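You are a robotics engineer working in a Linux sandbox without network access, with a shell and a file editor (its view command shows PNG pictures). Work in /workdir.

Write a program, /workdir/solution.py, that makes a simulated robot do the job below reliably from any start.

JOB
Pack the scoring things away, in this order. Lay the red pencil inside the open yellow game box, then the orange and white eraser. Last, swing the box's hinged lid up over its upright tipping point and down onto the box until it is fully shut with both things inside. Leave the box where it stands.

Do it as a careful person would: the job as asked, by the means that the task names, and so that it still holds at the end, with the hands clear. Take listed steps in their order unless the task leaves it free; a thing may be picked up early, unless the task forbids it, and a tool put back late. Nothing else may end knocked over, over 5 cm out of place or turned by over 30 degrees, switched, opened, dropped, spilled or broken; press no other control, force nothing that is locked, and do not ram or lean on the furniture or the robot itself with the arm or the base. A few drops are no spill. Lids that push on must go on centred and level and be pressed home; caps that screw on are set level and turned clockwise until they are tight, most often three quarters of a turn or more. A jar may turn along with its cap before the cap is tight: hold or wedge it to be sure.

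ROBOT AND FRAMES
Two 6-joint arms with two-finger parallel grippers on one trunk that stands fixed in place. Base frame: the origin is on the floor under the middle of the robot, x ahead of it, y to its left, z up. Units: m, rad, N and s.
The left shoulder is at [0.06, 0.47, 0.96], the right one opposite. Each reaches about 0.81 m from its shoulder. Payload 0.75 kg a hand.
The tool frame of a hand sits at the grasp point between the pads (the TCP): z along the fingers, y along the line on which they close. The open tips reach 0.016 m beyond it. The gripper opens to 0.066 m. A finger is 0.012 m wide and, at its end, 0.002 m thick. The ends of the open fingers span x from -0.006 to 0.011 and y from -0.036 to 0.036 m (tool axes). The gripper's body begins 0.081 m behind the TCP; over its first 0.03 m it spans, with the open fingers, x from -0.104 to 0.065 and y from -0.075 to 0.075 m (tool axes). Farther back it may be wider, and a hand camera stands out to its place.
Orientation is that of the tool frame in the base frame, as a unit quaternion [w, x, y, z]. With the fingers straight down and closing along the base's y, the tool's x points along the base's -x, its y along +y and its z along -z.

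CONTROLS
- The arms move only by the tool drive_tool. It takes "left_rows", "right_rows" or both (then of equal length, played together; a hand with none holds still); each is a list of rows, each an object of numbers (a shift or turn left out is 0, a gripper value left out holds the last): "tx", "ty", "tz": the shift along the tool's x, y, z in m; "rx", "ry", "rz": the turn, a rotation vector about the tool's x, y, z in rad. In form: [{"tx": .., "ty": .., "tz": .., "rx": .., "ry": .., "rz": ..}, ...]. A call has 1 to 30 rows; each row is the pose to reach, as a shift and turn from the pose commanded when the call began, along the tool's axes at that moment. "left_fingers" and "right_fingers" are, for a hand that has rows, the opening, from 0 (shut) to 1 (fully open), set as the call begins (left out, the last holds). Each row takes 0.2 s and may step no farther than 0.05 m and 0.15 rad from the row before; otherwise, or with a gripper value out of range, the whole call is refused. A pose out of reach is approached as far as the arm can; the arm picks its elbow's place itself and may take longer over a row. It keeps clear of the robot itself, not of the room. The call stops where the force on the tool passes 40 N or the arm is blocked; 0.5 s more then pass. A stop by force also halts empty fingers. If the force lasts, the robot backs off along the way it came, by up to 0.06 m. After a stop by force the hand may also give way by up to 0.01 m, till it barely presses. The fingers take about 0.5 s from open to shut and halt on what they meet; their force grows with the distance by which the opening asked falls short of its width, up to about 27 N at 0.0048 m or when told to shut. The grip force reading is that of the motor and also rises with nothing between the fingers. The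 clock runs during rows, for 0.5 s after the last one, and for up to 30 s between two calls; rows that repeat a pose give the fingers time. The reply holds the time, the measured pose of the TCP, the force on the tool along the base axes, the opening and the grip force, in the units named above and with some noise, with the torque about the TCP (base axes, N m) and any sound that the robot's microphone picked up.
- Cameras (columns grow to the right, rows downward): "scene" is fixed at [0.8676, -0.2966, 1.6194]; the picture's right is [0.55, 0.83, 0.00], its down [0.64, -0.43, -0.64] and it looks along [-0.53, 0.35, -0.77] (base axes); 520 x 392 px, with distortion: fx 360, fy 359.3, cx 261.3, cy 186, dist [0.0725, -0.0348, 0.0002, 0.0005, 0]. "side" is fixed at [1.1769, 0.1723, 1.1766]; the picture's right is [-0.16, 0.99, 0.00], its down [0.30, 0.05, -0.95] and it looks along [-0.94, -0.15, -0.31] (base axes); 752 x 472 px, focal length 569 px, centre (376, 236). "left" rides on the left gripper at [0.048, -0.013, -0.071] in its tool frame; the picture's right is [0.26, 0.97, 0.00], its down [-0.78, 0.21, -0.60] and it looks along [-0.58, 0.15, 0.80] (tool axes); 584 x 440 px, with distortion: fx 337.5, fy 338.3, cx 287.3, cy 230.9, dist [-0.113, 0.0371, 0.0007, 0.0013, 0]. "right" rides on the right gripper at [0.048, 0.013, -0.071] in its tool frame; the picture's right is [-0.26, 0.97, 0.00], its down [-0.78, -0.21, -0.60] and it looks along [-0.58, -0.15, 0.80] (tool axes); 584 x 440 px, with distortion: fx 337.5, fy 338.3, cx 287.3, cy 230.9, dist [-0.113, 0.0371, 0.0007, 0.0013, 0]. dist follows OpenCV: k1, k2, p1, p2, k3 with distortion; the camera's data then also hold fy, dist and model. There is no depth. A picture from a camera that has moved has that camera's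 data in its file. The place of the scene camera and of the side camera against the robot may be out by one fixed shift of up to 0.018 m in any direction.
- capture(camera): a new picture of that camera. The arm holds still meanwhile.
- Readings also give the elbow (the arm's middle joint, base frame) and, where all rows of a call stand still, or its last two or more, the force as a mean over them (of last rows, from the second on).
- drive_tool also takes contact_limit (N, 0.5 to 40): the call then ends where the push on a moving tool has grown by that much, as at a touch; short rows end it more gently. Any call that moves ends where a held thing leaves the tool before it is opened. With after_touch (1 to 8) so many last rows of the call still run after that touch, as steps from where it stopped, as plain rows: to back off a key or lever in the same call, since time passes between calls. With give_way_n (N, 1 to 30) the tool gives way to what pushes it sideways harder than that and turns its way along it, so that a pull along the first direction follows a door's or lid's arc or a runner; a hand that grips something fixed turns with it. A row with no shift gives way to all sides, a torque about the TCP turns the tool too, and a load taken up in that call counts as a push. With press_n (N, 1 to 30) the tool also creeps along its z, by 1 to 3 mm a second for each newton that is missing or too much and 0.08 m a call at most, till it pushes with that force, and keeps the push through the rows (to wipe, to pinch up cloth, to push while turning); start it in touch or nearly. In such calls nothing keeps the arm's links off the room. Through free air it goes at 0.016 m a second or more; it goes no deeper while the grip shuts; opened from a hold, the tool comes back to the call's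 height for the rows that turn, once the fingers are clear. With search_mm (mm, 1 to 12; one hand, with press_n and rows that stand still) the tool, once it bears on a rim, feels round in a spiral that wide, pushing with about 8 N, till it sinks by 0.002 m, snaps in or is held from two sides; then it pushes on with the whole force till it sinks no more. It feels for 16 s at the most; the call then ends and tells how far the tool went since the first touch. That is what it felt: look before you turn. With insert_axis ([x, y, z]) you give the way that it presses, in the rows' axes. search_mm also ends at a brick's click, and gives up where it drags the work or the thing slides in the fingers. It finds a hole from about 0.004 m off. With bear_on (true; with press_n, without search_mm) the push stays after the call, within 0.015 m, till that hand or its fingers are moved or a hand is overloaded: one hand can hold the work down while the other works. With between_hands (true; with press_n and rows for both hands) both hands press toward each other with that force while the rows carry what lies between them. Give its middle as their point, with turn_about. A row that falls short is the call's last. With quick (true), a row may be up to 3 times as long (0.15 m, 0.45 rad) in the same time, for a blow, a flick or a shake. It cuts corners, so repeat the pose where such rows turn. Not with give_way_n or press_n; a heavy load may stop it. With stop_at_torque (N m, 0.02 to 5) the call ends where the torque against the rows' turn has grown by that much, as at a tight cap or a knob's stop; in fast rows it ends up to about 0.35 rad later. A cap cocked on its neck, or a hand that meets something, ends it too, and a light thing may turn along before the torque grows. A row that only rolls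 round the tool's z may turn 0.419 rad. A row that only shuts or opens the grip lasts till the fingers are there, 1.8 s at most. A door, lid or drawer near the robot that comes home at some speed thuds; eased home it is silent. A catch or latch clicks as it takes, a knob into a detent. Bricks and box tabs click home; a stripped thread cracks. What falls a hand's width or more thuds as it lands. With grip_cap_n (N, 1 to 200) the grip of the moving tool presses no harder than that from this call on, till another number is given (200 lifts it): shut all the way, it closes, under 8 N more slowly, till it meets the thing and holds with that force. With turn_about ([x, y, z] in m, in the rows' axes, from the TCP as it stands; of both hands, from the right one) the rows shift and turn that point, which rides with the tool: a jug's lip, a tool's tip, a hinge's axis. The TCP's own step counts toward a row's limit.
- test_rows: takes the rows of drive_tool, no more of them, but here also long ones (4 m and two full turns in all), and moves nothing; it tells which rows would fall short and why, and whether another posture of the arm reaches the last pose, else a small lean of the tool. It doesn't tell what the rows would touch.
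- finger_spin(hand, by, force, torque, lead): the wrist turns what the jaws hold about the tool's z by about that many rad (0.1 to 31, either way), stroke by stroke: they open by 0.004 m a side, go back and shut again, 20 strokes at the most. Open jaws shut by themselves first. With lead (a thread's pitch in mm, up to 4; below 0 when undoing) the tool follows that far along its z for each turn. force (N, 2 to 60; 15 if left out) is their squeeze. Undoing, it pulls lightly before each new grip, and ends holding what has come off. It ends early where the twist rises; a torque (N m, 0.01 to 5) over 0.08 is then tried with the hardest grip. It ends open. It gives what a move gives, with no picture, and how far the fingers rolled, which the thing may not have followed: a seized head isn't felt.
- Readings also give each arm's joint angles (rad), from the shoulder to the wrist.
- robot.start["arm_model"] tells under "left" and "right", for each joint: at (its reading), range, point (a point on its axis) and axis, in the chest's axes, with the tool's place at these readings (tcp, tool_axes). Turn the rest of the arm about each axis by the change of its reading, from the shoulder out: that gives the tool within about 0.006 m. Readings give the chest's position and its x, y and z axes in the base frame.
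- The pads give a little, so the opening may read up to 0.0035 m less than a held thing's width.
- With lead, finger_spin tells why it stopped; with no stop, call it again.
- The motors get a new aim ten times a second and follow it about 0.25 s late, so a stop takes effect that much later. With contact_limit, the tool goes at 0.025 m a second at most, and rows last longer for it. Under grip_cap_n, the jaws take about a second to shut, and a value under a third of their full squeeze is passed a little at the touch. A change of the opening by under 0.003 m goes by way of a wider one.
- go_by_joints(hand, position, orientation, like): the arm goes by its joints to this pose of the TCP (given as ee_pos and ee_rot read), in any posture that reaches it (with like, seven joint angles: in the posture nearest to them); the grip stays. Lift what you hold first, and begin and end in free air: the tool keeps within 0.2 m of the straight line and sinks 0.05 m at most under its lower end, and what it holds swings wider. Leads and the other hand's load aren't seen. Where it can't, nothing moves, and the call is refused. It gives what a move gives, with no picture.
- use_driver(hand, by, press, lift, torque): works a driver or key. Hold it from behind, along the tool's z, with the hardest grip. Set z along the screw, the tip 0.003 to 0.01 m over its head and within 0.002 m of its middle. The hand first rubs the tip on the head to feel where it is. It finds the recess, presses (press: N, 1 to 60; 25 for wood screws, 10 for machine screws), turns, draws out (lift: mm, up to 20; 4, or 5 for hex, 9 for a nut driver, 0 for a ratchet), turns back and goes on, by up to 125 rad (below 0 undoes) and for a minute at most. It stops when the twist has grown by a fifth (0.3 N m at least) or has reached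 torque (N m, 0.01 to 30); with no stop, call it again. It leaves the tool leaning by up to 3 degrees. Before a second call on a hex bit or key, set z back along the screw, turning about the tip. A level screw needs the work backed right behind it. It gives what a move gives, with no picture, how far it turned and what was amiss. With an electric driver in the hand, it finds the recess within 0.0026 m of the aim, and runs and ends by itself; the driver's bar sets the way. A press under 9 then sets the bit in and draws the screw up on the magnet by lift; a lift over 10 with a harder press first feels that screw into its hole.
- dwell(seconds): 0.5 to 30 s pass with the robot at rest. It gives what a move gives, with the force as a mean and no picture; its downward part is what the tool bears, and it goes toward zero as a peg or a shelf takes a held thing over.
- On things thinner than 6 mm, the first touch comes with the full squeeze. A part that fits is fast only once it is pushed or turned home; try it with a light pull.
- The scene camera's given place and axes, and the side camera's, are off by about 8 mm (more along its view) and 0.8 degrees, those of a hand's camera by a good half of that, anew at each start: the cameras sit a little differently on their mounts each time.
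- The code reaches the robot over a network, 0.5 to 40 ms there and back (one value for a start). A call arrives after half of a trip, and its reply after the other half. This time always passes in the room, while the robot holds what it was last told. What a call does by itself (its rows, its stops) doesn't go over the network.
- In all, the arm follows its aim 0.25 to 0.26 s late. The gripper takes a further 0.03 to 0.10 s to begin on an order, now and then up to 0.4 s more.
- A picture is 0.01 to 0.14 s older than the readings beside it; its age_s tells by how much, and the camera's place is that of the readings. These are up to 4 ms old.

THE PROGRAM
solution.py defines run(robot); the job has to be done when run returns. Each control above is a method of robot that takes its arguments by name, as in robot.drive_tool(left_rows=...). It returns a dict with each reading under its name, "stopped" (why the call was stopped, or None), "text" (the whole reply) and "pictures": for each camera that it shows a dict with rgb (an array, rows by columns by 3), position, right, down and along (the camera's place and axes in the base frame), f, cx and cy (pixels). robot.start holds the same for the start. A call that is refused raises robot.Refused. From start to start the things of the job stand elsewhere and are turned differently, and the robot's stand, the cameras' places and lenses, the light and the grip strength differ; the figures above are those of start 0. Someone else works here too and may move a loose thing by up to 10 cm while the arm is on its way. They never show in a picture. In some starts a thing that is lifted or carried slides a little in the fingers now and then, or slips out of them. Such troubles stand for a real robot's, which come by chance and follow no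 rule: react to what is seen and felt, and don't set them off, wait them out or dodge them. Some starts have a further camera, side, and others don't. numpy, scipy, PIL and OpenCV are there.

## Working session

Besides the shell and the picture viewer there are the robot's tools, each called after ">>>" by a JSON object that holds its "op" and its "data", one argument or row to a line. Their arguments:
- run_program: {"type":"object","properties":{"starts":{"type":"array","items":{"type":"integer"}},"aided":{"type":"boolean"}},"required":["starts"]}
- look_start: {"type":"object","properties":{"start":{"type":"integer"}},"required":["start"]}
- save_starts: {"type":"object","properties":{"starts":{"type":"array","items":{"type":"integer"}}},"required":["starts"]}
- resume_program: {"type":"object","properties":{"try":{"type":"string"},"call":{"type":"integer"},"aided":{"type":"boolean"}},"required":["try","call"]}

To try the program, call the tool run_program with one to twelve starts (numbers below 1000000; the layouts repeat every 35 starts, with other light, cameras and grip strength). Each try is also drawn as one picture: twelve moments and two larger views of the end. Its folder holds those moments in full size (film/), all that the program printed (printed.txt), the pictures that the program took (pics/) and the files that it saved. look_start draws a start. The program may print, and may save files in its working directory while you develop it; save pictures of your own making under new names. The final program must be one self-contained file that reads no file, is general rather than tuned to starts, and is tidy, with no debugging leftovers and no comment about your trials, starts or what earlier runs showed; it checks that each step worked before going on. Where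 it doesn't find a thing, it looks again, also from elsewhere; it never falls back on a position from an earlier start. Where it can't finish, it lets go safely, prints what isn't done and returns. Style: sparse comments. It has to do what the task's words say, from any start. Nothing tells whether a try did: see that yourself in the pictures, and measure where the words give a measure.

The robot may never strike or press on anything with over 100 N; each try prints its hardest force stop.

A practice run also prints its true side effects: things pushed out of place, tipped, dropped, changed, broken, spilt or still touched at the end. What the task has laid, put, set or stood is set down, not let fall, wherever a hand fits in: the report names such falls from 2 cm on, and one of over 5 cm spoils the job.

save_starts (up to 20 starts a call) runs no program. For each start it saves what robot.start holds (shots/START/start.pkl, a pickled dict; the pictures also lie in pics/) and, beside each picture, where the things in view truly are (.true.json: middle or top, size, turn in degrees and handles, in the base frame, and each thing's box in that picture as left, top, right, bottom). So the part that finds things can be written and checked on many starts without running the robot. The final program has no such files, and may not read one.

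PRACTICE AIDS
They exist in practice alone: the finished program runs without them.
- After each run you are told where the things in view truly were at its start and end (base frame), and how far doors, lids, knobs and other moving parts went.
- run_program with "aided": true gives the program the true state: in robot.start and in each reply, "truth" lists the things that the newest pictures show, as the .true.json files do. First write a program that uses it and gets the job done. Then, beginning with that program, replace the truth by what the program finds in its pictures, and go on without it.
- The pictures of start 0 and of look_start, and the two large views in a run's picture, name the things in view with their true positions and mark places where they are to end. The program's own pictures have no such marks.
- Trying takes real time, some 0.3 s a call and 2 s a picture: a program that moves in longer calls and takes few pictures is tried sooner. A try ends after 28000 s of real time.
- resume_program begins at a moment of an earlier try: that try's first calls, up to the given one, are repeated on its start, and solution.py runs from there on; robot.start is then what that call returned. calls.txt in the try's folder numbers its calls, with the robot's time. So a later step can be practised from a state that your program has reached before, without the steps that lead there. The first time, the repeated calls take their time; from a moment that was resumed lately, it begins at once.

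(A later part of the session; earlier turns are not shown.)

```bash
cd /workdir; cat src/e_world.py; cat src/c_model.py; cat dev/h13.py; cat dev/h14.py; cat dev/h1.py
```

```text
class World:
    """Kalman estimate of the box, its lid, and the errors of the cameras and the arms' joints."""

    SLOTS = {"box": np.arange(4), "scene": np.arange(4, 10), "side": np.arange(10, 16),
             "left": np.arange(16, 28), "right": np.arange(28, 40)}

    def __init__(self, chains):
        self.chains, self.rng = chains, np.random.default_rng(0)
        self.glasses, self.evidence, self.roughness, self.laid = [], {}, 0, {}
        # Daring rises from 0 to 1 while a step finds no room: margins shrink, and faint signs of a glass count for less.
        self.daring = 0.0
        self.x = np.zeros(40)
        self.x[3] = WIDE_OPEN
        fixed = [0.01] * 3 + [0.011] * 3
        arm = [0.02, 0.015, 0.015, 0.05, 0.035, 0.035] + [0.006] * 3 + [0.004] * 3
        self.P = np.diag(np.square([0.015, 0.015, 0.06, 0.04] + 2 * fixed + 2 * arm))
        for side, chain in chains.items():
            # Over the table, the fingertips lie within some millimetres of their reading.
            q = chain.ik(aimed(-UP, [0, 1, 0], [0.45, 0.2 * SIDES[side], TABLE + 0.05]))[0]
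            self.correct(self.tip_slope(side, q), np.zeros(3), 0.005)

    @property
    def box(self):
        return flat(*self.x[:3], TABLE)

    @property
    def lid(self):
        return self.x[3]

    def solids(self):
        return wall_slabs(self.box) + lid_slabs(self.box, self.lid)

    def offsets(self, side):
        return self.x[self.SLOTS[side][:6]]

    def tip_slope(self, side, q):
        along, at = self.chains[side].axes(q)
        J = np.zeros((3, 40))
        J[:, self.SLOTS[side][:6]] = np.cross(along, apply(self.chains[side].fk(q), [0, 0, TIP_Z]) - at).T
        return J

    def correct(self, J, error, sigma):
        gain = self.P @ J.T @ np.linalg.inv(J @ self.P @ J.T + sigma ** 2 * np.eye(len(J)))
        self.x, self.P = self.x + gain @ error, self.P - gain @ J @ self.P

    def loosen(self, shift=0.0, turn=0.0, lid=0.0):
        self.P[:4, :4] += np.diag(np.square([shift, shift, turn, lid]))

    def set_box(self, slots, values, sigmas):
        self.x[slots] = values
        self.P[slots, :] = self.P[:, slots] = 0
        self.P[slots, slots] = np.square(sigmas)

    def camera(self, view, x):
        error = x[self.SLOTS[view.name]]
        if view.name not in SIDES:
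            return nudged(view.given, error)
        fk = self.chains[view.name].fk
        return nudged(fk(view.joints + error[:6]) @ inv(fk(view.joints)) @ view.given, error[6:])

    def observe(self, view, tries=4):
        """Takes in what a picture shows of the box and sets the picture's pose. Returns the fit if it is good."""
        def in_box(x):
            return inv(flat(*x[:3], TABLE)) @ self.camera(view, x)

        camera, J = in_box(self.x), np.zeros((7, 40))
        for i in np.r_[0:3, self.SLOTS[view.name]]:
            J[:6, i] = twist_of(inv(camera) @ in_box(self.x + 1e-5 * np.eye(40)[i])) / 1e-5
        J[6, 3] = 1
        noise = [0.009] * 3 + [0.002] * 3 if view.name in SIDES else [0.0015] * 3 + [0.001] * 3
        prior = J @ self.P @ J.T + np.diag(np.square(noise + [0.006]))
        fit = fit_outline(view, camera, self.lid, prior, self.rng, tries)
        good = fit is not None and fit.match > (0.52 if view.name in SIDES else 0.6) and fit.score > 10
        if good:
            gain = self.P @ J.T @ np.linalg.inv(prior)
            self.x, self.P = self.x + gain @ fit.change, self.P - gain @ (prior - fit.spread) @ gain.T
        view.T = self.camera(view, self.x)
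        return fit if good else None

    def try_out(self, views, slots, guesses, sigmas):
        """Keeps the guess at the box's state that fits the pictures best. Returns whether any fits."""
        x, P = self.x, self.P
        best = 40, x, P
        for guess in guesses:
            self.x, self.P = x.copy(), P.copy()
            self.set_box(slots, guess, sigmas)
            score = sum(fit.score for fit in (self.observe(view, 2) for view in views) if fit)
            if score > best[0]:
                best = score, self.x, self.P
        _, self.x, self.P = best
        for view in views:
            view.T = self.camera(view, self.x)
        return self.x is not x

    def find_box(self, views):
        for view in views:
            view.T = self.camera(view, self.x)
        return self.try_out(views, [0, 1, 2], box_candidates(views, self.lid, 6), [0.012, 0.012, 0.05])

    def find_lid(self, views):
        return self.try_out(views, [3], np.r_[self.lid, np.linspace(0, WIDE_OPEN, 14)], 0.07)


# The box's frame lies on the table under the middle of the hinge, x toward the front wall.
TABLE = 0.74
BOX_L, BOX_W, BOX_H, WALL, FLOOR = 0.28, 0.2, 0.035, 0.0025, 0.004
HINGE_Z, LID_L, FLAP, FLAP_AT = 0.037, 0.2855, 0.0145, 0.2805
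WIDE_OPEN, LEANING, PROPPED = np.radians([150, 125, 100])
MAX_GAP, TIP_Z, PAD_X = 0.066, 0.016, 0.0022
GLASS_R, GLASS_FOOT, GLASS_H = 0.04, 0.029, 0.093
SIDES = {"left": 1, "right": -1}


def lid_frame(angle):
    """Lid in the box's frame: x from the hinge to the free edge, z out of its printed face."""
    return pose(axis_rot(1, -np.asarray(angle)), [0, 0, HINGE_Z])


def finger_balls(opening):
    balls = []
    for s in (1, -1):
        for t in (0.015, 0.1, 0.21, 0.34, 0.48, 0.64, 0.82, 1.0):
            r = 0.0012 + 0.009 * t
            balls += [[PAD_X + k * (0.004 + 0.023 * t - r), s * (opening / 2 + 0.007 * t + r), TIP_Z - 0.068 * t, r]
                      for k in (1, -1)]
    return np.array(balls)


def body_balls(side, opening):
    s = -SIDES[side]
    balls = [[x, k * (opening / 2 + 0.016), -0.068, 0.012] for x in (-0.008, 0.01) for k in (1, -1)]
    balls += [[x, y, -0.088, 0.016] for x in (-0.011, 0.009) for y in np.linspace(-0.064, 0.064, 7)]
    balls += [[-0.08, y, -0.114, 0.029] for y in (-0.007, 0.007)]
    balls += [[0, 0, -0.118, 0.032], [-0.045, 0, -0.125, 0.02], [0.053, s * 0.014, -0.081, 0.014],
              [0.033, s * 0.007, -0.088, 0.008], [0, 0, -0.155, 0.042], [0, 0, -HAND_LEN, 0.042]]
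    return np.array(balls)


def limb_balls(chain, elbow, wrist):
    fore = wrist[..., None, :] + np.linspace(0.14, 1, 7)[:, None] * (elbow - wrist)[..., None, :]
    upper = elbow[..., None, :] + np.array([0.2, 0.4, 0.6])[:, None] * (chain.shoulder - elbow)[..., None, :]
    return np.concatenate([fore, upper], -2), np.full(10, 0.04)


def slab(T, low, high):
    low, high = np.array(low, float), np.array(high, float)
    return T @ pose(np.eye(3), (low + high) / 2), (high - low) / 2


def slab_distance(pts, solid):
    T, half = solid
    x, y, z = np.moveaxis(np.abs((pts - T[:3, 3]) @ T[:3, :3]) - half, -1, 0)
    return corner_distance(corner_distance(x, y), z)


def corner_distance(side, over):
    return np.sqrt(np.maximum(side, 0) ** 2 + np.maximum(over, 0) ** 2) + np.minimum(np.maximum(side, over), 0)


def post_distance(pts, centre, radius, top):
    return corner_distance(np.hypot(pts[..., 0] - centre[0], pts[..., 1] - centre[1]) - radius, pts[..., 2] - top)


def wall_distance(pts, B):
    return corner_distance(np.abs(inside_by(pts, B) - WALL / 2) - WALL / 2, pts[..., 2] - TABLE - BOX_H)


def wall_slabs(B):
    w = BOX_W / 2
    return [slab(B, [0, -w, 0], [WALL, w, BOX_H]), slab(B, [BOX_L - WALL, -w, 0], [BOX_L, w, BOX_H]),
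            slab(B, [0, -w, 0], [BOX_L, WALL - w, BOX_H]), slab(B, [0, w - WALL, 0], [BOX_L, w, BOX_H])]


def lid_slabs(B, angle):
    T, w = B @ lid_frame(angle), BOX_W / 2
    return [slab(T, [0, -w, -0.001], [LID_L, w, 0.001]),
            slab(T, [FLAP_AT - 0.001, 0.004 - w, -FLAP], [FLAP_AT + 0.001, w - 0.004, 0])]


def inside_by(pts, B):
    """How far points lie inside the tray's outline (below 0: outside)."""
    d = np.abs((pts - B[:3, 3]) @ B[:3, :2] - [BOX_L / 2, 0]) - [BOX_L / 2, BOX_W / 2]
    return -corner_distance(d[..., 0], d[..., 1])


STAND = slab(np.eye(4), [-0.3, -0.62, 0.78], [0.17, 0.62, 0.833])
exec(open('/workdir/dev/h1.py').read().split("def hovers")[0])
D=runlog('runs/016_start125')
for i in(27,28,31,32,35,36,39,43):
    e=D['log'][i]; e['x'][3]=0; J,W,v=rebuild(D,e); W.loosen(0.003,0.015); print(i,e['cam'],W.find_lid([v]),np.degrees(W.lid).round(1),W.observe(v) and W.observe(v)[:3])
exec(open('/workdir/dev/h1.py').read().split("def hovers")[0])
D=runlog('runs/016_start125'); ims=[]
for i in(27,31):
  for a in(0,1.77):
    e=D['log'][i]; e['x'][3]=a; J,W,v=rebuild(D,e); W.loosen(0.003,0.015,0.07); f=W.observe(v); print(i,a,f and f[:3],np.degrees(W.lid))
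    pts,_=box_outline(W.lid,32); T=inv(W.box)@v.T; px,ok=v.sees(pts,T); ok&=unhidden(T[:3,3],pts,W.lid); im=bgr(v.rgb,S=4)
    for p in px[ok]: cv2.circle(im,tuple(((p+0.5)*4).astype(int)),1,(255,0,255),-1)
    c=(px.mean(0)*4).astype(int); ims.append(im[480:1000,900:1420])
sheet(ims,4,'/tmp/a.png')
exec(open('/workdir/dev/common.py').read())
import re,os
def rebuild(D,e):
    st=dict(D['start']); ch={k:Chain(st,k) for k in SIDES}; W=World(ch); W.x,W.P=e['x'].copy(),e['P'].copy()
    J=Job.__new__(Job); J.world=W; J.readings=dict(e); J.arms={k:Arm(None,J.readings,W,k) for k in SIDES}; J.mirages=[]
    v=J.masked(e['cam'],e['pic']); W.observe(v); return J,W,v
def hovers():
    out=[]
    for d in sorted(glob.glob('runs/01[3-9]_start*')+glob.glob('runs/0[2-9]?_start*')):
        f=d+'/trace.txt' if os.path.exists(d+'/trace.txt') else d+'/printed.txt'
        if not os.path.exists(d+'/log.pkl'): continue
        L=[re.match(r'#(\d+) t\d+ sightings \[(\w+), (\w+), \[(.*?)\]',l) for l in open(f)]; L=[m for m in L if m]
        D=pickle.load(open(d+'/log.pkl','rb'))
        for m in L:
            e=next((e for e in D['log'] if e['n']==int(m[1])),None)
            if e is None or 'pick' not in e['tag']: continue
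            e['pic']['rgb']=np.ascontiguousarray(cv2.imread(d+'/'+e['file'])[:,:,::-1])
            J,W,v=rebuild(D,e); out.append((d[5:],e['file'],m[3],np.array(eval(m[4])),W.x,v.T,v.covered>0.5,e['pic'],v.name,D['start']))
    return out
if __name__=='__main__':
    H=hovers(); pickle.dump(H,open('/tmp/hovers.pkl','wb')); print(len(H))
```

```bash
cd /workdir; cat src/f_things.py src/m_arm.py; cat dev/wrap.py; ls runs | tail -30
```

```text
# size is the whole thing, with room for its uneven ends; paint is its red or orange part.
Kind = namedtuple("Kind", "name size paint orange openings held")
PENCIL = Kind("pencil", (0.184, 0.008, 0.008), (0.158, 0.0075, 0.007), False, (0.036, 0.024), (0.0025, 0.016))
ERASER = Kind("eraser", (0.078, 0.022, 0.012), (0.04, 0.022, 0.012), True, (0.05, 0.038), (0.008, 0.046))
Sighting = namedtuple("Sighting", "pose score seen")
COARSE, FINE = 0.003, 0.0015


def ground(world, xy):
    return TABLE + FLOOR * (inside_by(np.r_[xy[:2], 0], world.box) > 0)


def sight(world, view, pts, T):
    """How well a camera at T shows each point, from 0 to 1."""
    eye = T[..., None, :3, 3]
    distance = np.linalg.norm(eye - pts, axis=-1)
    px, seen = view.sees(pts, T)
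    seen &= ~blocked(eye, pts, [(S, half + 0.004) for S, half in world.solids()] + [STAND])
    border = np.minimum(px, [view.w, view.h] - px).min(-1)
    return seen * ramp(border, -20, 40) * ramp((eye - pts)[..., 2] / distance, 0.1, 0.75) * ramp(distance, 1.3, 0.35)


def level_grid(centre, half, step):
    x, y = (np.arange(-round(h / step), round(h / step) + 1) * step for h in half)
    return np.stack(np.broadcast_arrays(x[:, None], y, 0), -1) + centre


PLACES = level_grid(np.array([0.57, 0, TABLE]), (0.27, 0.6), 0.009)


def background(img, radius):
    return cv2.medianBlur(np.clip(img * 80 + 100, 0, 255).astype(np.uint8), 2 * radius + 1) / np.float32(80) - 1.25


def mean_over(img, shape):
    kernel = (shape / max(shape.sum(), 1)).astype(np.float32)
    return cv2.filter2D(img.astype(np.float32), -1, kernel, borderType=cv2.BORDER_CONSTANT)


def beside(img, yaw, reach):
    """The greater of a top view's values to the two sides of a line."""
    d = reach * np.array([np.cos(yaw), -np.sin(yaw)])
    return np.maximum(*[cv2.warpAffine(img, np.c_[np.eye(2), k * d], img.shape[::-1], borderMode=cv2.BORDER_REPLICATE)
                        for k in (1, -1)])


def top_view(world, view, pts):
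    """A picture's log colours at points on the table, and which of them it shows."""
    px, seen = view.sees(pts)
    solids = wall_slabs(world.box) + [(T, half + 0.002) for T, half in lid_slabs(world.box, world.lid)]
    return lookup(view.log, px), seen & ~blocked(view.T[:3, 3], pts, solids)


def match_paint(world, view, kind, centre, half, step, yaws, count=1):
    """Slides the thing's outline over a top view of the red or orange in a picture."""
    eye, centre = view.T[:3, 3], np.r_[centre[:2], ground(world, centre)]
    distance, pts = np.linalg.norm(eye - centre), level_grid(centre, half, step)
    top, seen = top_view(world, view, pts)
    r, g, b = np.moveaxis(top, -1, 0)
    redness, cast, shaded = np.where(seen, r - g, 0.1), background(g - b, int(0.03 / step)), distance < 0.2
    excess, full = r - g - background(redness, int(0.045 / step)), 0.26 if kind.orange else 0.26 - 0.1 * min(distance, 1)
    if kind.orange:
        # In the hand's own shadow, orange turns to brown.
        hue = ramp((g - b - np.clip(cast, -0.15, 0)) / np.maximum(r - g, 0.2) + 0.3 * shaded, 0.3, 0.55)
        gain, shine = 1, 0
    else:
        hue = ramp((g - b - cast) / np.maximum(excess, 0.15), 0.9, 0.5)
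        # Glare on the lacquer thins its red.
        gain = 1 + ramp(g - 4 - background(g - 4, int(0.03 / step)), -0.5, 0) * ramp(g - b, 0.3, 0.15)
        shine = 0.3 * ramp(np.exp(b) - 20, 190, 230)

    def painted(excess, shape):
        return mean_over(seen * (np.maximum(ramp(excess * gain, 0.06, full) * hue, shine) - 0.3) / 0.7, shape)

    # Printed things have other colours close by; so has the hand's own shadow.
    printed = grown(seen & ((r - g < -0.2) | (g - b < -0.25)), round(0.008 / step)) * (not shaded)
    outer = seen * np.maximum(2.5 * ramp(excess, 0.06, full), 1.5 * printed)
    length, width, height = kind.paint
    patch, blurred = level_grid(centre, [length / 2 + 0.05] * 2, step), round((0.002 + distance * 0.006) / step)
    shapes = [blocked(eye, patch, [slab(flat(*centre[:2], yaw, centre[2]), [-length / 2, -width / 2, -1e-4],
                                        [length / 2, width / 2, height])]) for yaw in yaws]
    scores = np.array([painted(excess, s) - mean_over(outer, grown(s, blurred + round(0.024 / step)) & ~grown(s, blurred))
                       for s in shapes])
    if not kind.orange:
        # From close by, an unbroken red ridge is the pencil even where it lies on print.
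        ridges = np.array([painted(redness + 0.02 - beside(redness, yaw, s.sum() * step / length + blurred), s)
                           for yaw, s in zip(yaws, shapes)])
        doubt = 0.17 * (step == FINE) + 0.6 * ramp(np.linalg.norm(pts - eye, axis=-1), 0.45, 0.8)
        scores = np.maximum(scores, ridges - doubt)
    scores -= 0.05 * np.linalg.norm(pts - centre, axis=-1)
    found = []
    for _ in range(count):
        k, i, j = np.unravel_index(scores.argmax(), scores.shape)
        found.append(Sighting(flat(*pts[i, j, :2], yaws[k], centre[2]), scores[k, i, j], mean_over(seen, shapes[k])[i, j]))
        scores[:, np.linalg.norm(pts - pts[i, j], axis=-1) < 0.6 * kind.size[0]] = -1
    return found


def sightings(world, view, kind, centre=(0.52, 0.0), half=(0.34, 0.64)):
    """Where a picture shows the thing, best first."""
    found = []
    for rough in match_paint(world, view, kind, centre, half, COARSE, np.arange(0, np.pi, np.pi / 30), 2):
        if rough.score > 0.1:
            yaw = np.arctan2(rough.pose[1, 0], rough.pose[0, 0])
            turns = np.arange(0, np.pi, np.pi / 45) if kind.orange else np.linspace(-0.16, 0.16, 13)
            found += match_paint(world, view, kind, rough.pose[:3, 3], [kind.paint[0] / 2 + 0.05] * 2, FINE, yaw + turns)
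    return sorted((s for s in found if s.score > 0.2), key=lambda s: -s.score)


def merged(leads):
    """Sightings of the same place taken together, best first."""
    kept = []
    for s in sorted(leads, key=lambda s: -s.score):
        if all(gap(s.pose, other.pose)[0] > 0.05 for other in kept):
            kept.append(s._replace(score=sum(other.score for other in leads if gap(s.pose, other.pose)[0] <= 0.05)))
    return sorted((s for s in kept if s.score > 0.3), key=lambda s: -s.score)


def glass_evidence(world, view, places):
    """For each place, how far the picture speaks for a tumbler there: an outline that is darker and bluer inside."""
    eye = view.T[:3, 3]
    near = unit((eye - places) * [1, 1, 0])[..., None, :]
    across = np.cross(UP, near)
    a, s = np.linspace(-1.3, 1.3, 7)[:, None], np.linspace(0.1, 0.9, 5)[:, None]
    arc, waist = np.cos(a) * near + np.sin(a) * across, GLASS_FOOT + s * (GLASS_R - GLASS_FOOT)
    outline = np.concatenate([GLASS_FOOT * arc - GLASS_H / 2 * UP, GLASS_H / 2 * UP - GLASS_R * arc]
                             + [k * waist * across + (s - 0.5) * GLASS_H * UP for k in (1, -1)], -2)
    middle = places[..., None, :] + GLASS_H / 2 * UP
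    (outer, seen), (inner, also) = view.sees(middle + 1.13 * outline), view.sees(middle + 0.87 * outline)
    seen &= also & ~blocked(eye, middle + outline, world.solids()[:-1])
    r, _, b = np.moveaxis(lookup(view.log, outer) - lookup(view.log, inner), -1, 0)
    tinted = ramp(r, 0.02, 0.09) * ramp(r - b, 0, 0.04) * ramp(r, 1.1, 0.8)
    return ((tinted - 0.5) * seen).mean(-1) * 2


def note_glasses(world, view):
    """Adds a picture to the evidence; a fixed camera counts once."""
    new = glass_evidence(world, view, PLACES).astype(np.float32)
    new = (2 * cv2.dilate(new, np.ones((3, 3))) + new) / 3
    key = len(world.evidence) if view.name in SIDES else view.name
    old = world.evidence.get(key, new)
    world.evidence[key] = np.where(np.abs(new) > np.abs(old), new, old)
    total, world.glasses = sum(world.evidence.values()), []
    while total.max() > 0.45 + 0.6 * ramp(world.daring, 0.4, 1):
        world.glasses.append(PLACES.reshape(-1, 3)[total.argmax()])
        total[np.linalg.norm(PLACES - world.glasses[-1], axis=-1) < 0.09] = 0


def note_clutter(world, view):
    """Adds a picture to the map of where the table is not plain."""
    top, seen = top_view(world, view, PLACES)
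    rough = np.abs(top - 4 - background(top - 4, 2)).max(-1) > 0.12
    world.roughness = world.roughness + seen * sight(world, view, PLACES, view.T) * np.array([rough, seen])


def clutter_at(world, pts, skip):
    """The share of rough table under each set of points, leaving out a solid; what no picture shows counts as partly rough."""
    rough, weight = world.roughness + np.zeros((2,) + PLACES.shape[:2])
    share = (rough + 0.01) / (weight + 0.05) * (slab_distance(PLACES, skip) > 0.02)
    cell = (pts - PLACES[0, 0])[..., 1::-1] / (PLACES[1, 1] - PLACES[0, 0])[1::-1]
    return lookup(blur(share.astype(np.float32), 2), cell).mean(-1)


class Setback(Exception):
    """A step did not work; it may be tried again."""


class Arm:
    """Moves one arm along joint paths, aiming ahead of its sag and friction."""

    def __init__(self, robot, readings, world, side):
        self.robot, self.readings, self.world, self.side = robot, readings, world, side
        self.chain, self.plan = world.chains[side], Planner(world, side)
        self.home = np.array([0.3 * SIDES[side], -0.34, 1.585, 0, 1.6, 0])
        self.way, q = np.zeros(6), self.read_joints()
        self.aim = self.chain.fk(q + 0.45 * self.lead(q))

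    def get(self, name):
        return self.readings[f"{self.side}_{name}"]

    def read_pose(self):
        w, x, y, z = self.get("ee_rot")
        return pose(Rotation.from_quat([x, y, z, w]).as_matrix(), self.get("ee_pos"))

    def read_joints(self):
        q = self.chain.from_reading(self.get("joint angles"))
        return self.chain.ik(self.read_pose())[0] if q[4] > 0.1 else q

    def joints(self):
        return self.read_joints() + self.world.offsets(self.side)

    def tool(self):
        return self.chain.fk(self.joints())

    def tip_height(self):
        balls = finger_balls(self.get("opening"))
        return (apply(self.tool(), balls[:, :3])[:, 2] - balls[:, 3]).min()

    def lead(self, q):
        load = self.chain.gravity(q)
        friction = np.array([2.6, 7, 8, 3, 3.6, 3.6]) + np.array([0, 1.65, 0, 0, 0, 0]) * load
        return 1e-3 * (0.9 * friction * self.way - np.array([0, 3.15, 1.9, 11, 3, 0]) * load)

    def send(self, aims, opening=None):
        options = {} if opening is None else {f"{self.side}_fingers": float(min(opening / MAX_GAP, 1))}
        for batch in (aims[i:i + 30] for i in range(0, len(aims), 30)):
            rows = [dict(zip(("tx", "ty", "tz", "rx", "ry", "rz"), map(float, np.r_[D[:3, 3], rotvec(D[:3, :3])])))
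                    for D in inv(self.aim) @ np.array(batch)]
            reply = self.robot.drive_tool(**{f"{self.side}_rows": rows}, **options)
            self.readings.update(reply)
            self.aim = batch[-1]
            if reply["stopped"] or gap(self.aim, self.read_pose())[0] > 0.05:
                self.aim = self.read_pose()
                raise Setback(reply["stopped"] or f"the {self.side} arm fell short")

    def follow(self, path, pace=0.012, opening=None):
        """Runs through postures at so many metres a row (one number, or one for each posture)."""
        Q = np.vstack([self.read_joints(), path - self.world.offsets(self.side)])
        shifts = np.linalg.norm(np.diff(self.chain.fk(Q)[:, :3, 3], axis=0), axis=1)
        rows = np.r_[0, np.cumsum(np.maximum(shifts, np.abs(np.diff(Q, axis=0)).max(1) / 3.5) / pace + 1e-9)]
        speeds = np.r_[1, np.full(int(rows[-1]), 2), 1]
        at = np.cumsum(speeds) / speeds.sum() * rows[-1]
        aims, before = [self.aim], Q[0]
        for q in np.stack([np.interp(at, rows, c) for c in Q.T], 1):
            turned = np.abs(q - before) > 0.0015
            self.way, before = np.where(turned, np.sign(q - before), self.way), np.where(turned, q, before)
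            aim = self.chain.fk(q + self.lead(q))
            parts = int(max(np.divide(gap(aims[-1], aim), [0.048, 0.145]))) + 1
            aims += list(between(aims[-1], aim, np.arange(1, parts + 1) / parts))
        self.send(aims[1:] + aims[-1:], opening)

    def line(self, T, pace=0.012):
        self.follow(self.chain.ik(between(self.tool(), T, np.linspace(0, 1, 6)[1:]))[0], pace)

    def route(self, goal, load=NO_LOAD):
        return self.plan.route(self.joints(), goal, self.get("opening"), load)

    def go(self, goal):
        self.take(self.route(goal).path)

    def take(self, path, load=NO_LOAD):
        if path is None:
            raise Setback(f"the {self.side} arm has no free path")
        room = self.plan.room(path, self.get("opening"), load)
        self.follow(path, 0.014 + 0.026 * ramp(np.minimum(room.spare, room.tips - 0.025), 0.005, 0.07))

    def park(self):
        if travel(self.joints(), self.home) > 0.05:
            self.go(self.home)

    def fingers(self, opening, rows=2):
        self.send([self.aim] * rows, opening)

    def touch_down(self, floor, press=0.0, relief=8.0):
        """Lowers the hand in short steps until it bears on something, then eases off. Returns the height reached."""
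        heights, forces = [], []
        while self.tip_height() > floor - 0.014 and len(heights) < 40:
            self.send([shifted(self.aim, -0.002 * UP)] * 2)
            heights.append(self.read_pose()[2, 3])
            forces.append(self.get("ft_force")[2])
            for n, sunk, rise in ((1, 0.0004, 4.5), (2, 0.0015, 3.5), (3, 0.0015, 3.5), (4, 0.0015, 1.5)):
                if len(heights) > n and heights[-n - 1] - heights[-1] < sunk and forces[-1] - forces[-n - 1] > rise + press:
                    height = self.tip_height()
                    self.ease(min(forces[-n - 2:]) - relief)
                    return height
        raise Setback("the hand met nothing under it")

    def ease(self, force):
        """Aims higher until the force reads no more than this or the hand lifts; friction keeps up the push till then."""
        height = self.read_pose()[2, 3]
        for _ in range(4):
            excess = self.get("ft_force")[2] - force
            if excess < 2.5 or self.read_pose()[2, 3] > height + 0.0004:
                break
            self.send([shifted(self.aim, np.clip(excess / 3000, 0.002, 0.007) * UP)] * 2)


import os, pickle, sys, threading, time, traceback
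_run = run
_print, _trace, _notes = print, [], []
def print(*a, **k):
    l = ' '.join(map(str, a)); _trace.append(l); open('trace.txt', 'a').write(l + '\n')
    if not l.lstrip().startswith('#') or 'stopped' in l or 'short' in l: _print(l[:200], flush=True)
NO_SIDE = lambda st: int(st['pictures']['scene']['rgb'].sum()) % 2 == 0
class Spy:
    def __init__(s, robot):
        s.r, s.start, s.Refused = robot, robot.start, robot.Refused
        s.last = {k: v for k, v in robot.start.items() if k not in ('pictures', 'arm_model')}
        s.log, s.moves, s.busy, s.job, s.n = [], [], None, None, 0
        threading.Thread(target=s.watch, daemon=True).start()
    def watch(s):
        while True:
            threading.Event().wait(5)
            if s.busy and time.time() - s.busy > 240:
                print('WATCHDOG', flush=True); os._exit(3)
    def call(s, name, **kw):
        s.busy = time.time(); r = getattr(s.r, name)(**kw); s.busy = None; s.n += 1
        s.last.update({k: v for k, v in r.items() if k != 'pictures'}); return r
    def drive_tool(s, **kw):
        r = s.call('drive_tool', **kw); side = 'left' if 'left_rows' in kw else 'right'
        who = [f.name for f in traceback.extract_stack()[-5:-1]]
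        s.moves.append(dict(n=s.n, side=side, who=who, rows=len(kw[side + '_rows']), r={k: v for k, v in r.items() if k not in ('pictures', 'text')}, aim=s.job.arms[side].aim.copy(), last=kw[side + '_rows'][-1]))
        for l in r['text'].split('\n'):
            if 'heard' in l or 'short' in l or 'stopped' in l: print('   #%d' % s.n, '/'.join(who), l[:300])
        return r
    def capture(s, camera):
        r = s.call('capture', camera=camera); e = dict(s.last); e['pic'] = dict(r['pictures'][camera]); e['cam'] = camera
        e['tag'] = '/'.join(f.name for f in traceback.extract_stack()[-5:-2]); e['file'] = 'c%03d.png' % len(s.log); e['n'] = s.n
        W = s.job.world; e['x'], e['P'], e['laid'] = W.x.copy(), W.P.copy(), {k.name: v for k, v in W.laid.items()}
        cv2.imwrite(e['file'], e['pic'].pop('rgb')[:, :, ::-1]); s.log.append(e); return r
def _show(x):
    if isinstance(x, np.ndarray) and x.shape == (4, 4): return '(%.3f %.3f %.3f %.0f)' % (*x[:3, 3], np.degrees(np.arctan2(x[1, 0], x[0, 0])))
    if isinstance(x, Kind): return x.name
    if isinstance(x, Arm): return x.side
    if isinstance(x, View): return x.name
    if isinstance(x, Grasp): return 'grasp(c%.2f pitch %.0f open %.3f %s)' % (x.cost, np.degrees(x.pitch), x.opening, _show(x.place))
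    if isinstance(x, Place): return 'place(c%.2f %s)' % (x.cost, _show(x.spot))
    if isinstance(x, Swing): return 'swing(c%.2f e%d f%d %s)' % (x.cost, x.edge, x.flip, '' if x.steps is None else np.round(x.steps[[0, -1]], 2).tolist())
    if isinstance(x, Route): return 'route(c%.2f n%d)' % (x.cost, 0 if x.path is None else len(x.path))
    if isinstance(x, Fit): return 'fit(%.0f %.2f n%d)' % x[:3]
    if isinstance(x, Sighting): return '%s s%.2f v%.2f' % (_show(x.pose), x.score, x.seen)
    if isinstance(x, (list, tuple)): return '[' + ', '.join(map(_show, x)) + ']'
    if isinstance(x, np.ndarray): return 'arr' if x.size > 8 else str(np.round(x, 3).tolist())
    if isinstance(x, float): return '%.4f' % x
    return str(x)
def run(robot):
    spy = Spy(robot); quiet = [0]
    if NO_SIDE(robot.start): spy.start = dict(robot.start, pictures={k: v for k, v in robot.start['pictures'].items() if k != 'side'})
    print('side', 'side' in robot.start['pictures'], 'used', 'side' in spy.start['pictures'])
    def trace(owner, name, inner=True):
        f = owner[name] if isinstance(owner, dict) else getattr(owner, name); skip = 0 if isinstance(owner, dict) else 1
        def g(*a, **k):
            quiet[0] += not inner
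            try: r = f(*a, **k)
            finally: quiet[0] -= not inner
            if not quiet[0]:
                W = spy.job.world; x = ' box %.3f %.3f %.1f lid %.1f c%03d g%s' % (*W.x[:2], *np.degrees(W.x[2:4]), len(spy.log) - 1, [np.round(g[:2], 2).tolist() for g in W.glasses]) if owner is World else ''
                print('#%d t%.0f' % (spy.n, spy.last['time_s']), name, _show([v for v in a[skip:] if not isinstance(v, World)]), '->', _show(r), x, flush=True)
            return r
        if isinstance(owner, dict): owner[name] = g
        else: setattr(owner, name, g)
    init = Job.__init__
    def keep(self, r): spy.job = self; init(self, r)
    Job.__init__ = keep
    for n in ('locate', 'pick', 'settle', 'lay', 'swing', 'press', 'best_swing', 'believed', 'box_moved'): trace(Job, n, n != 'believed')
    trace(Job, 'choose', False); trace(World, 'observe'); trace(World, 'find_box', False); trace(World, 'find_lid', False)
    trace(Planner, 'place'); trace(Planner, 'aside', False); trace(Arm, 'touch_down'); trace(Arm, 'route'); trace(globals(), 'sightings')
    try: _run(spy)
    except Exception: traceback.print_exc(file=sys.stdout); print(traceback.format_exc())
    print('END t', spy.last['time_s'], 'calls', spy.n, 'pics', len(spy.log), 'cpu %.0f' % time.process_time())
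    pickle.dump({'start': {k: v for k, v in robot.start.items() if k != 'pictures'}, 'log': spy.log, 'moves': spy.moves}, open('log.pkl', 'wb'))
014_start31
014_start33
014_start34
014_start58
014_start61
014_start68
015_start61
015_start71
015_start77
015_start80
015_start82
015_start83
015_start84
015_start86
015_start87
015_start88
015_start90
015_start94
016_start102
016_start125
016_start70
016_start72
016_start73
016_start74
016_start75
016_start76
016_start78
016_start79
016_start81
016_start90
```

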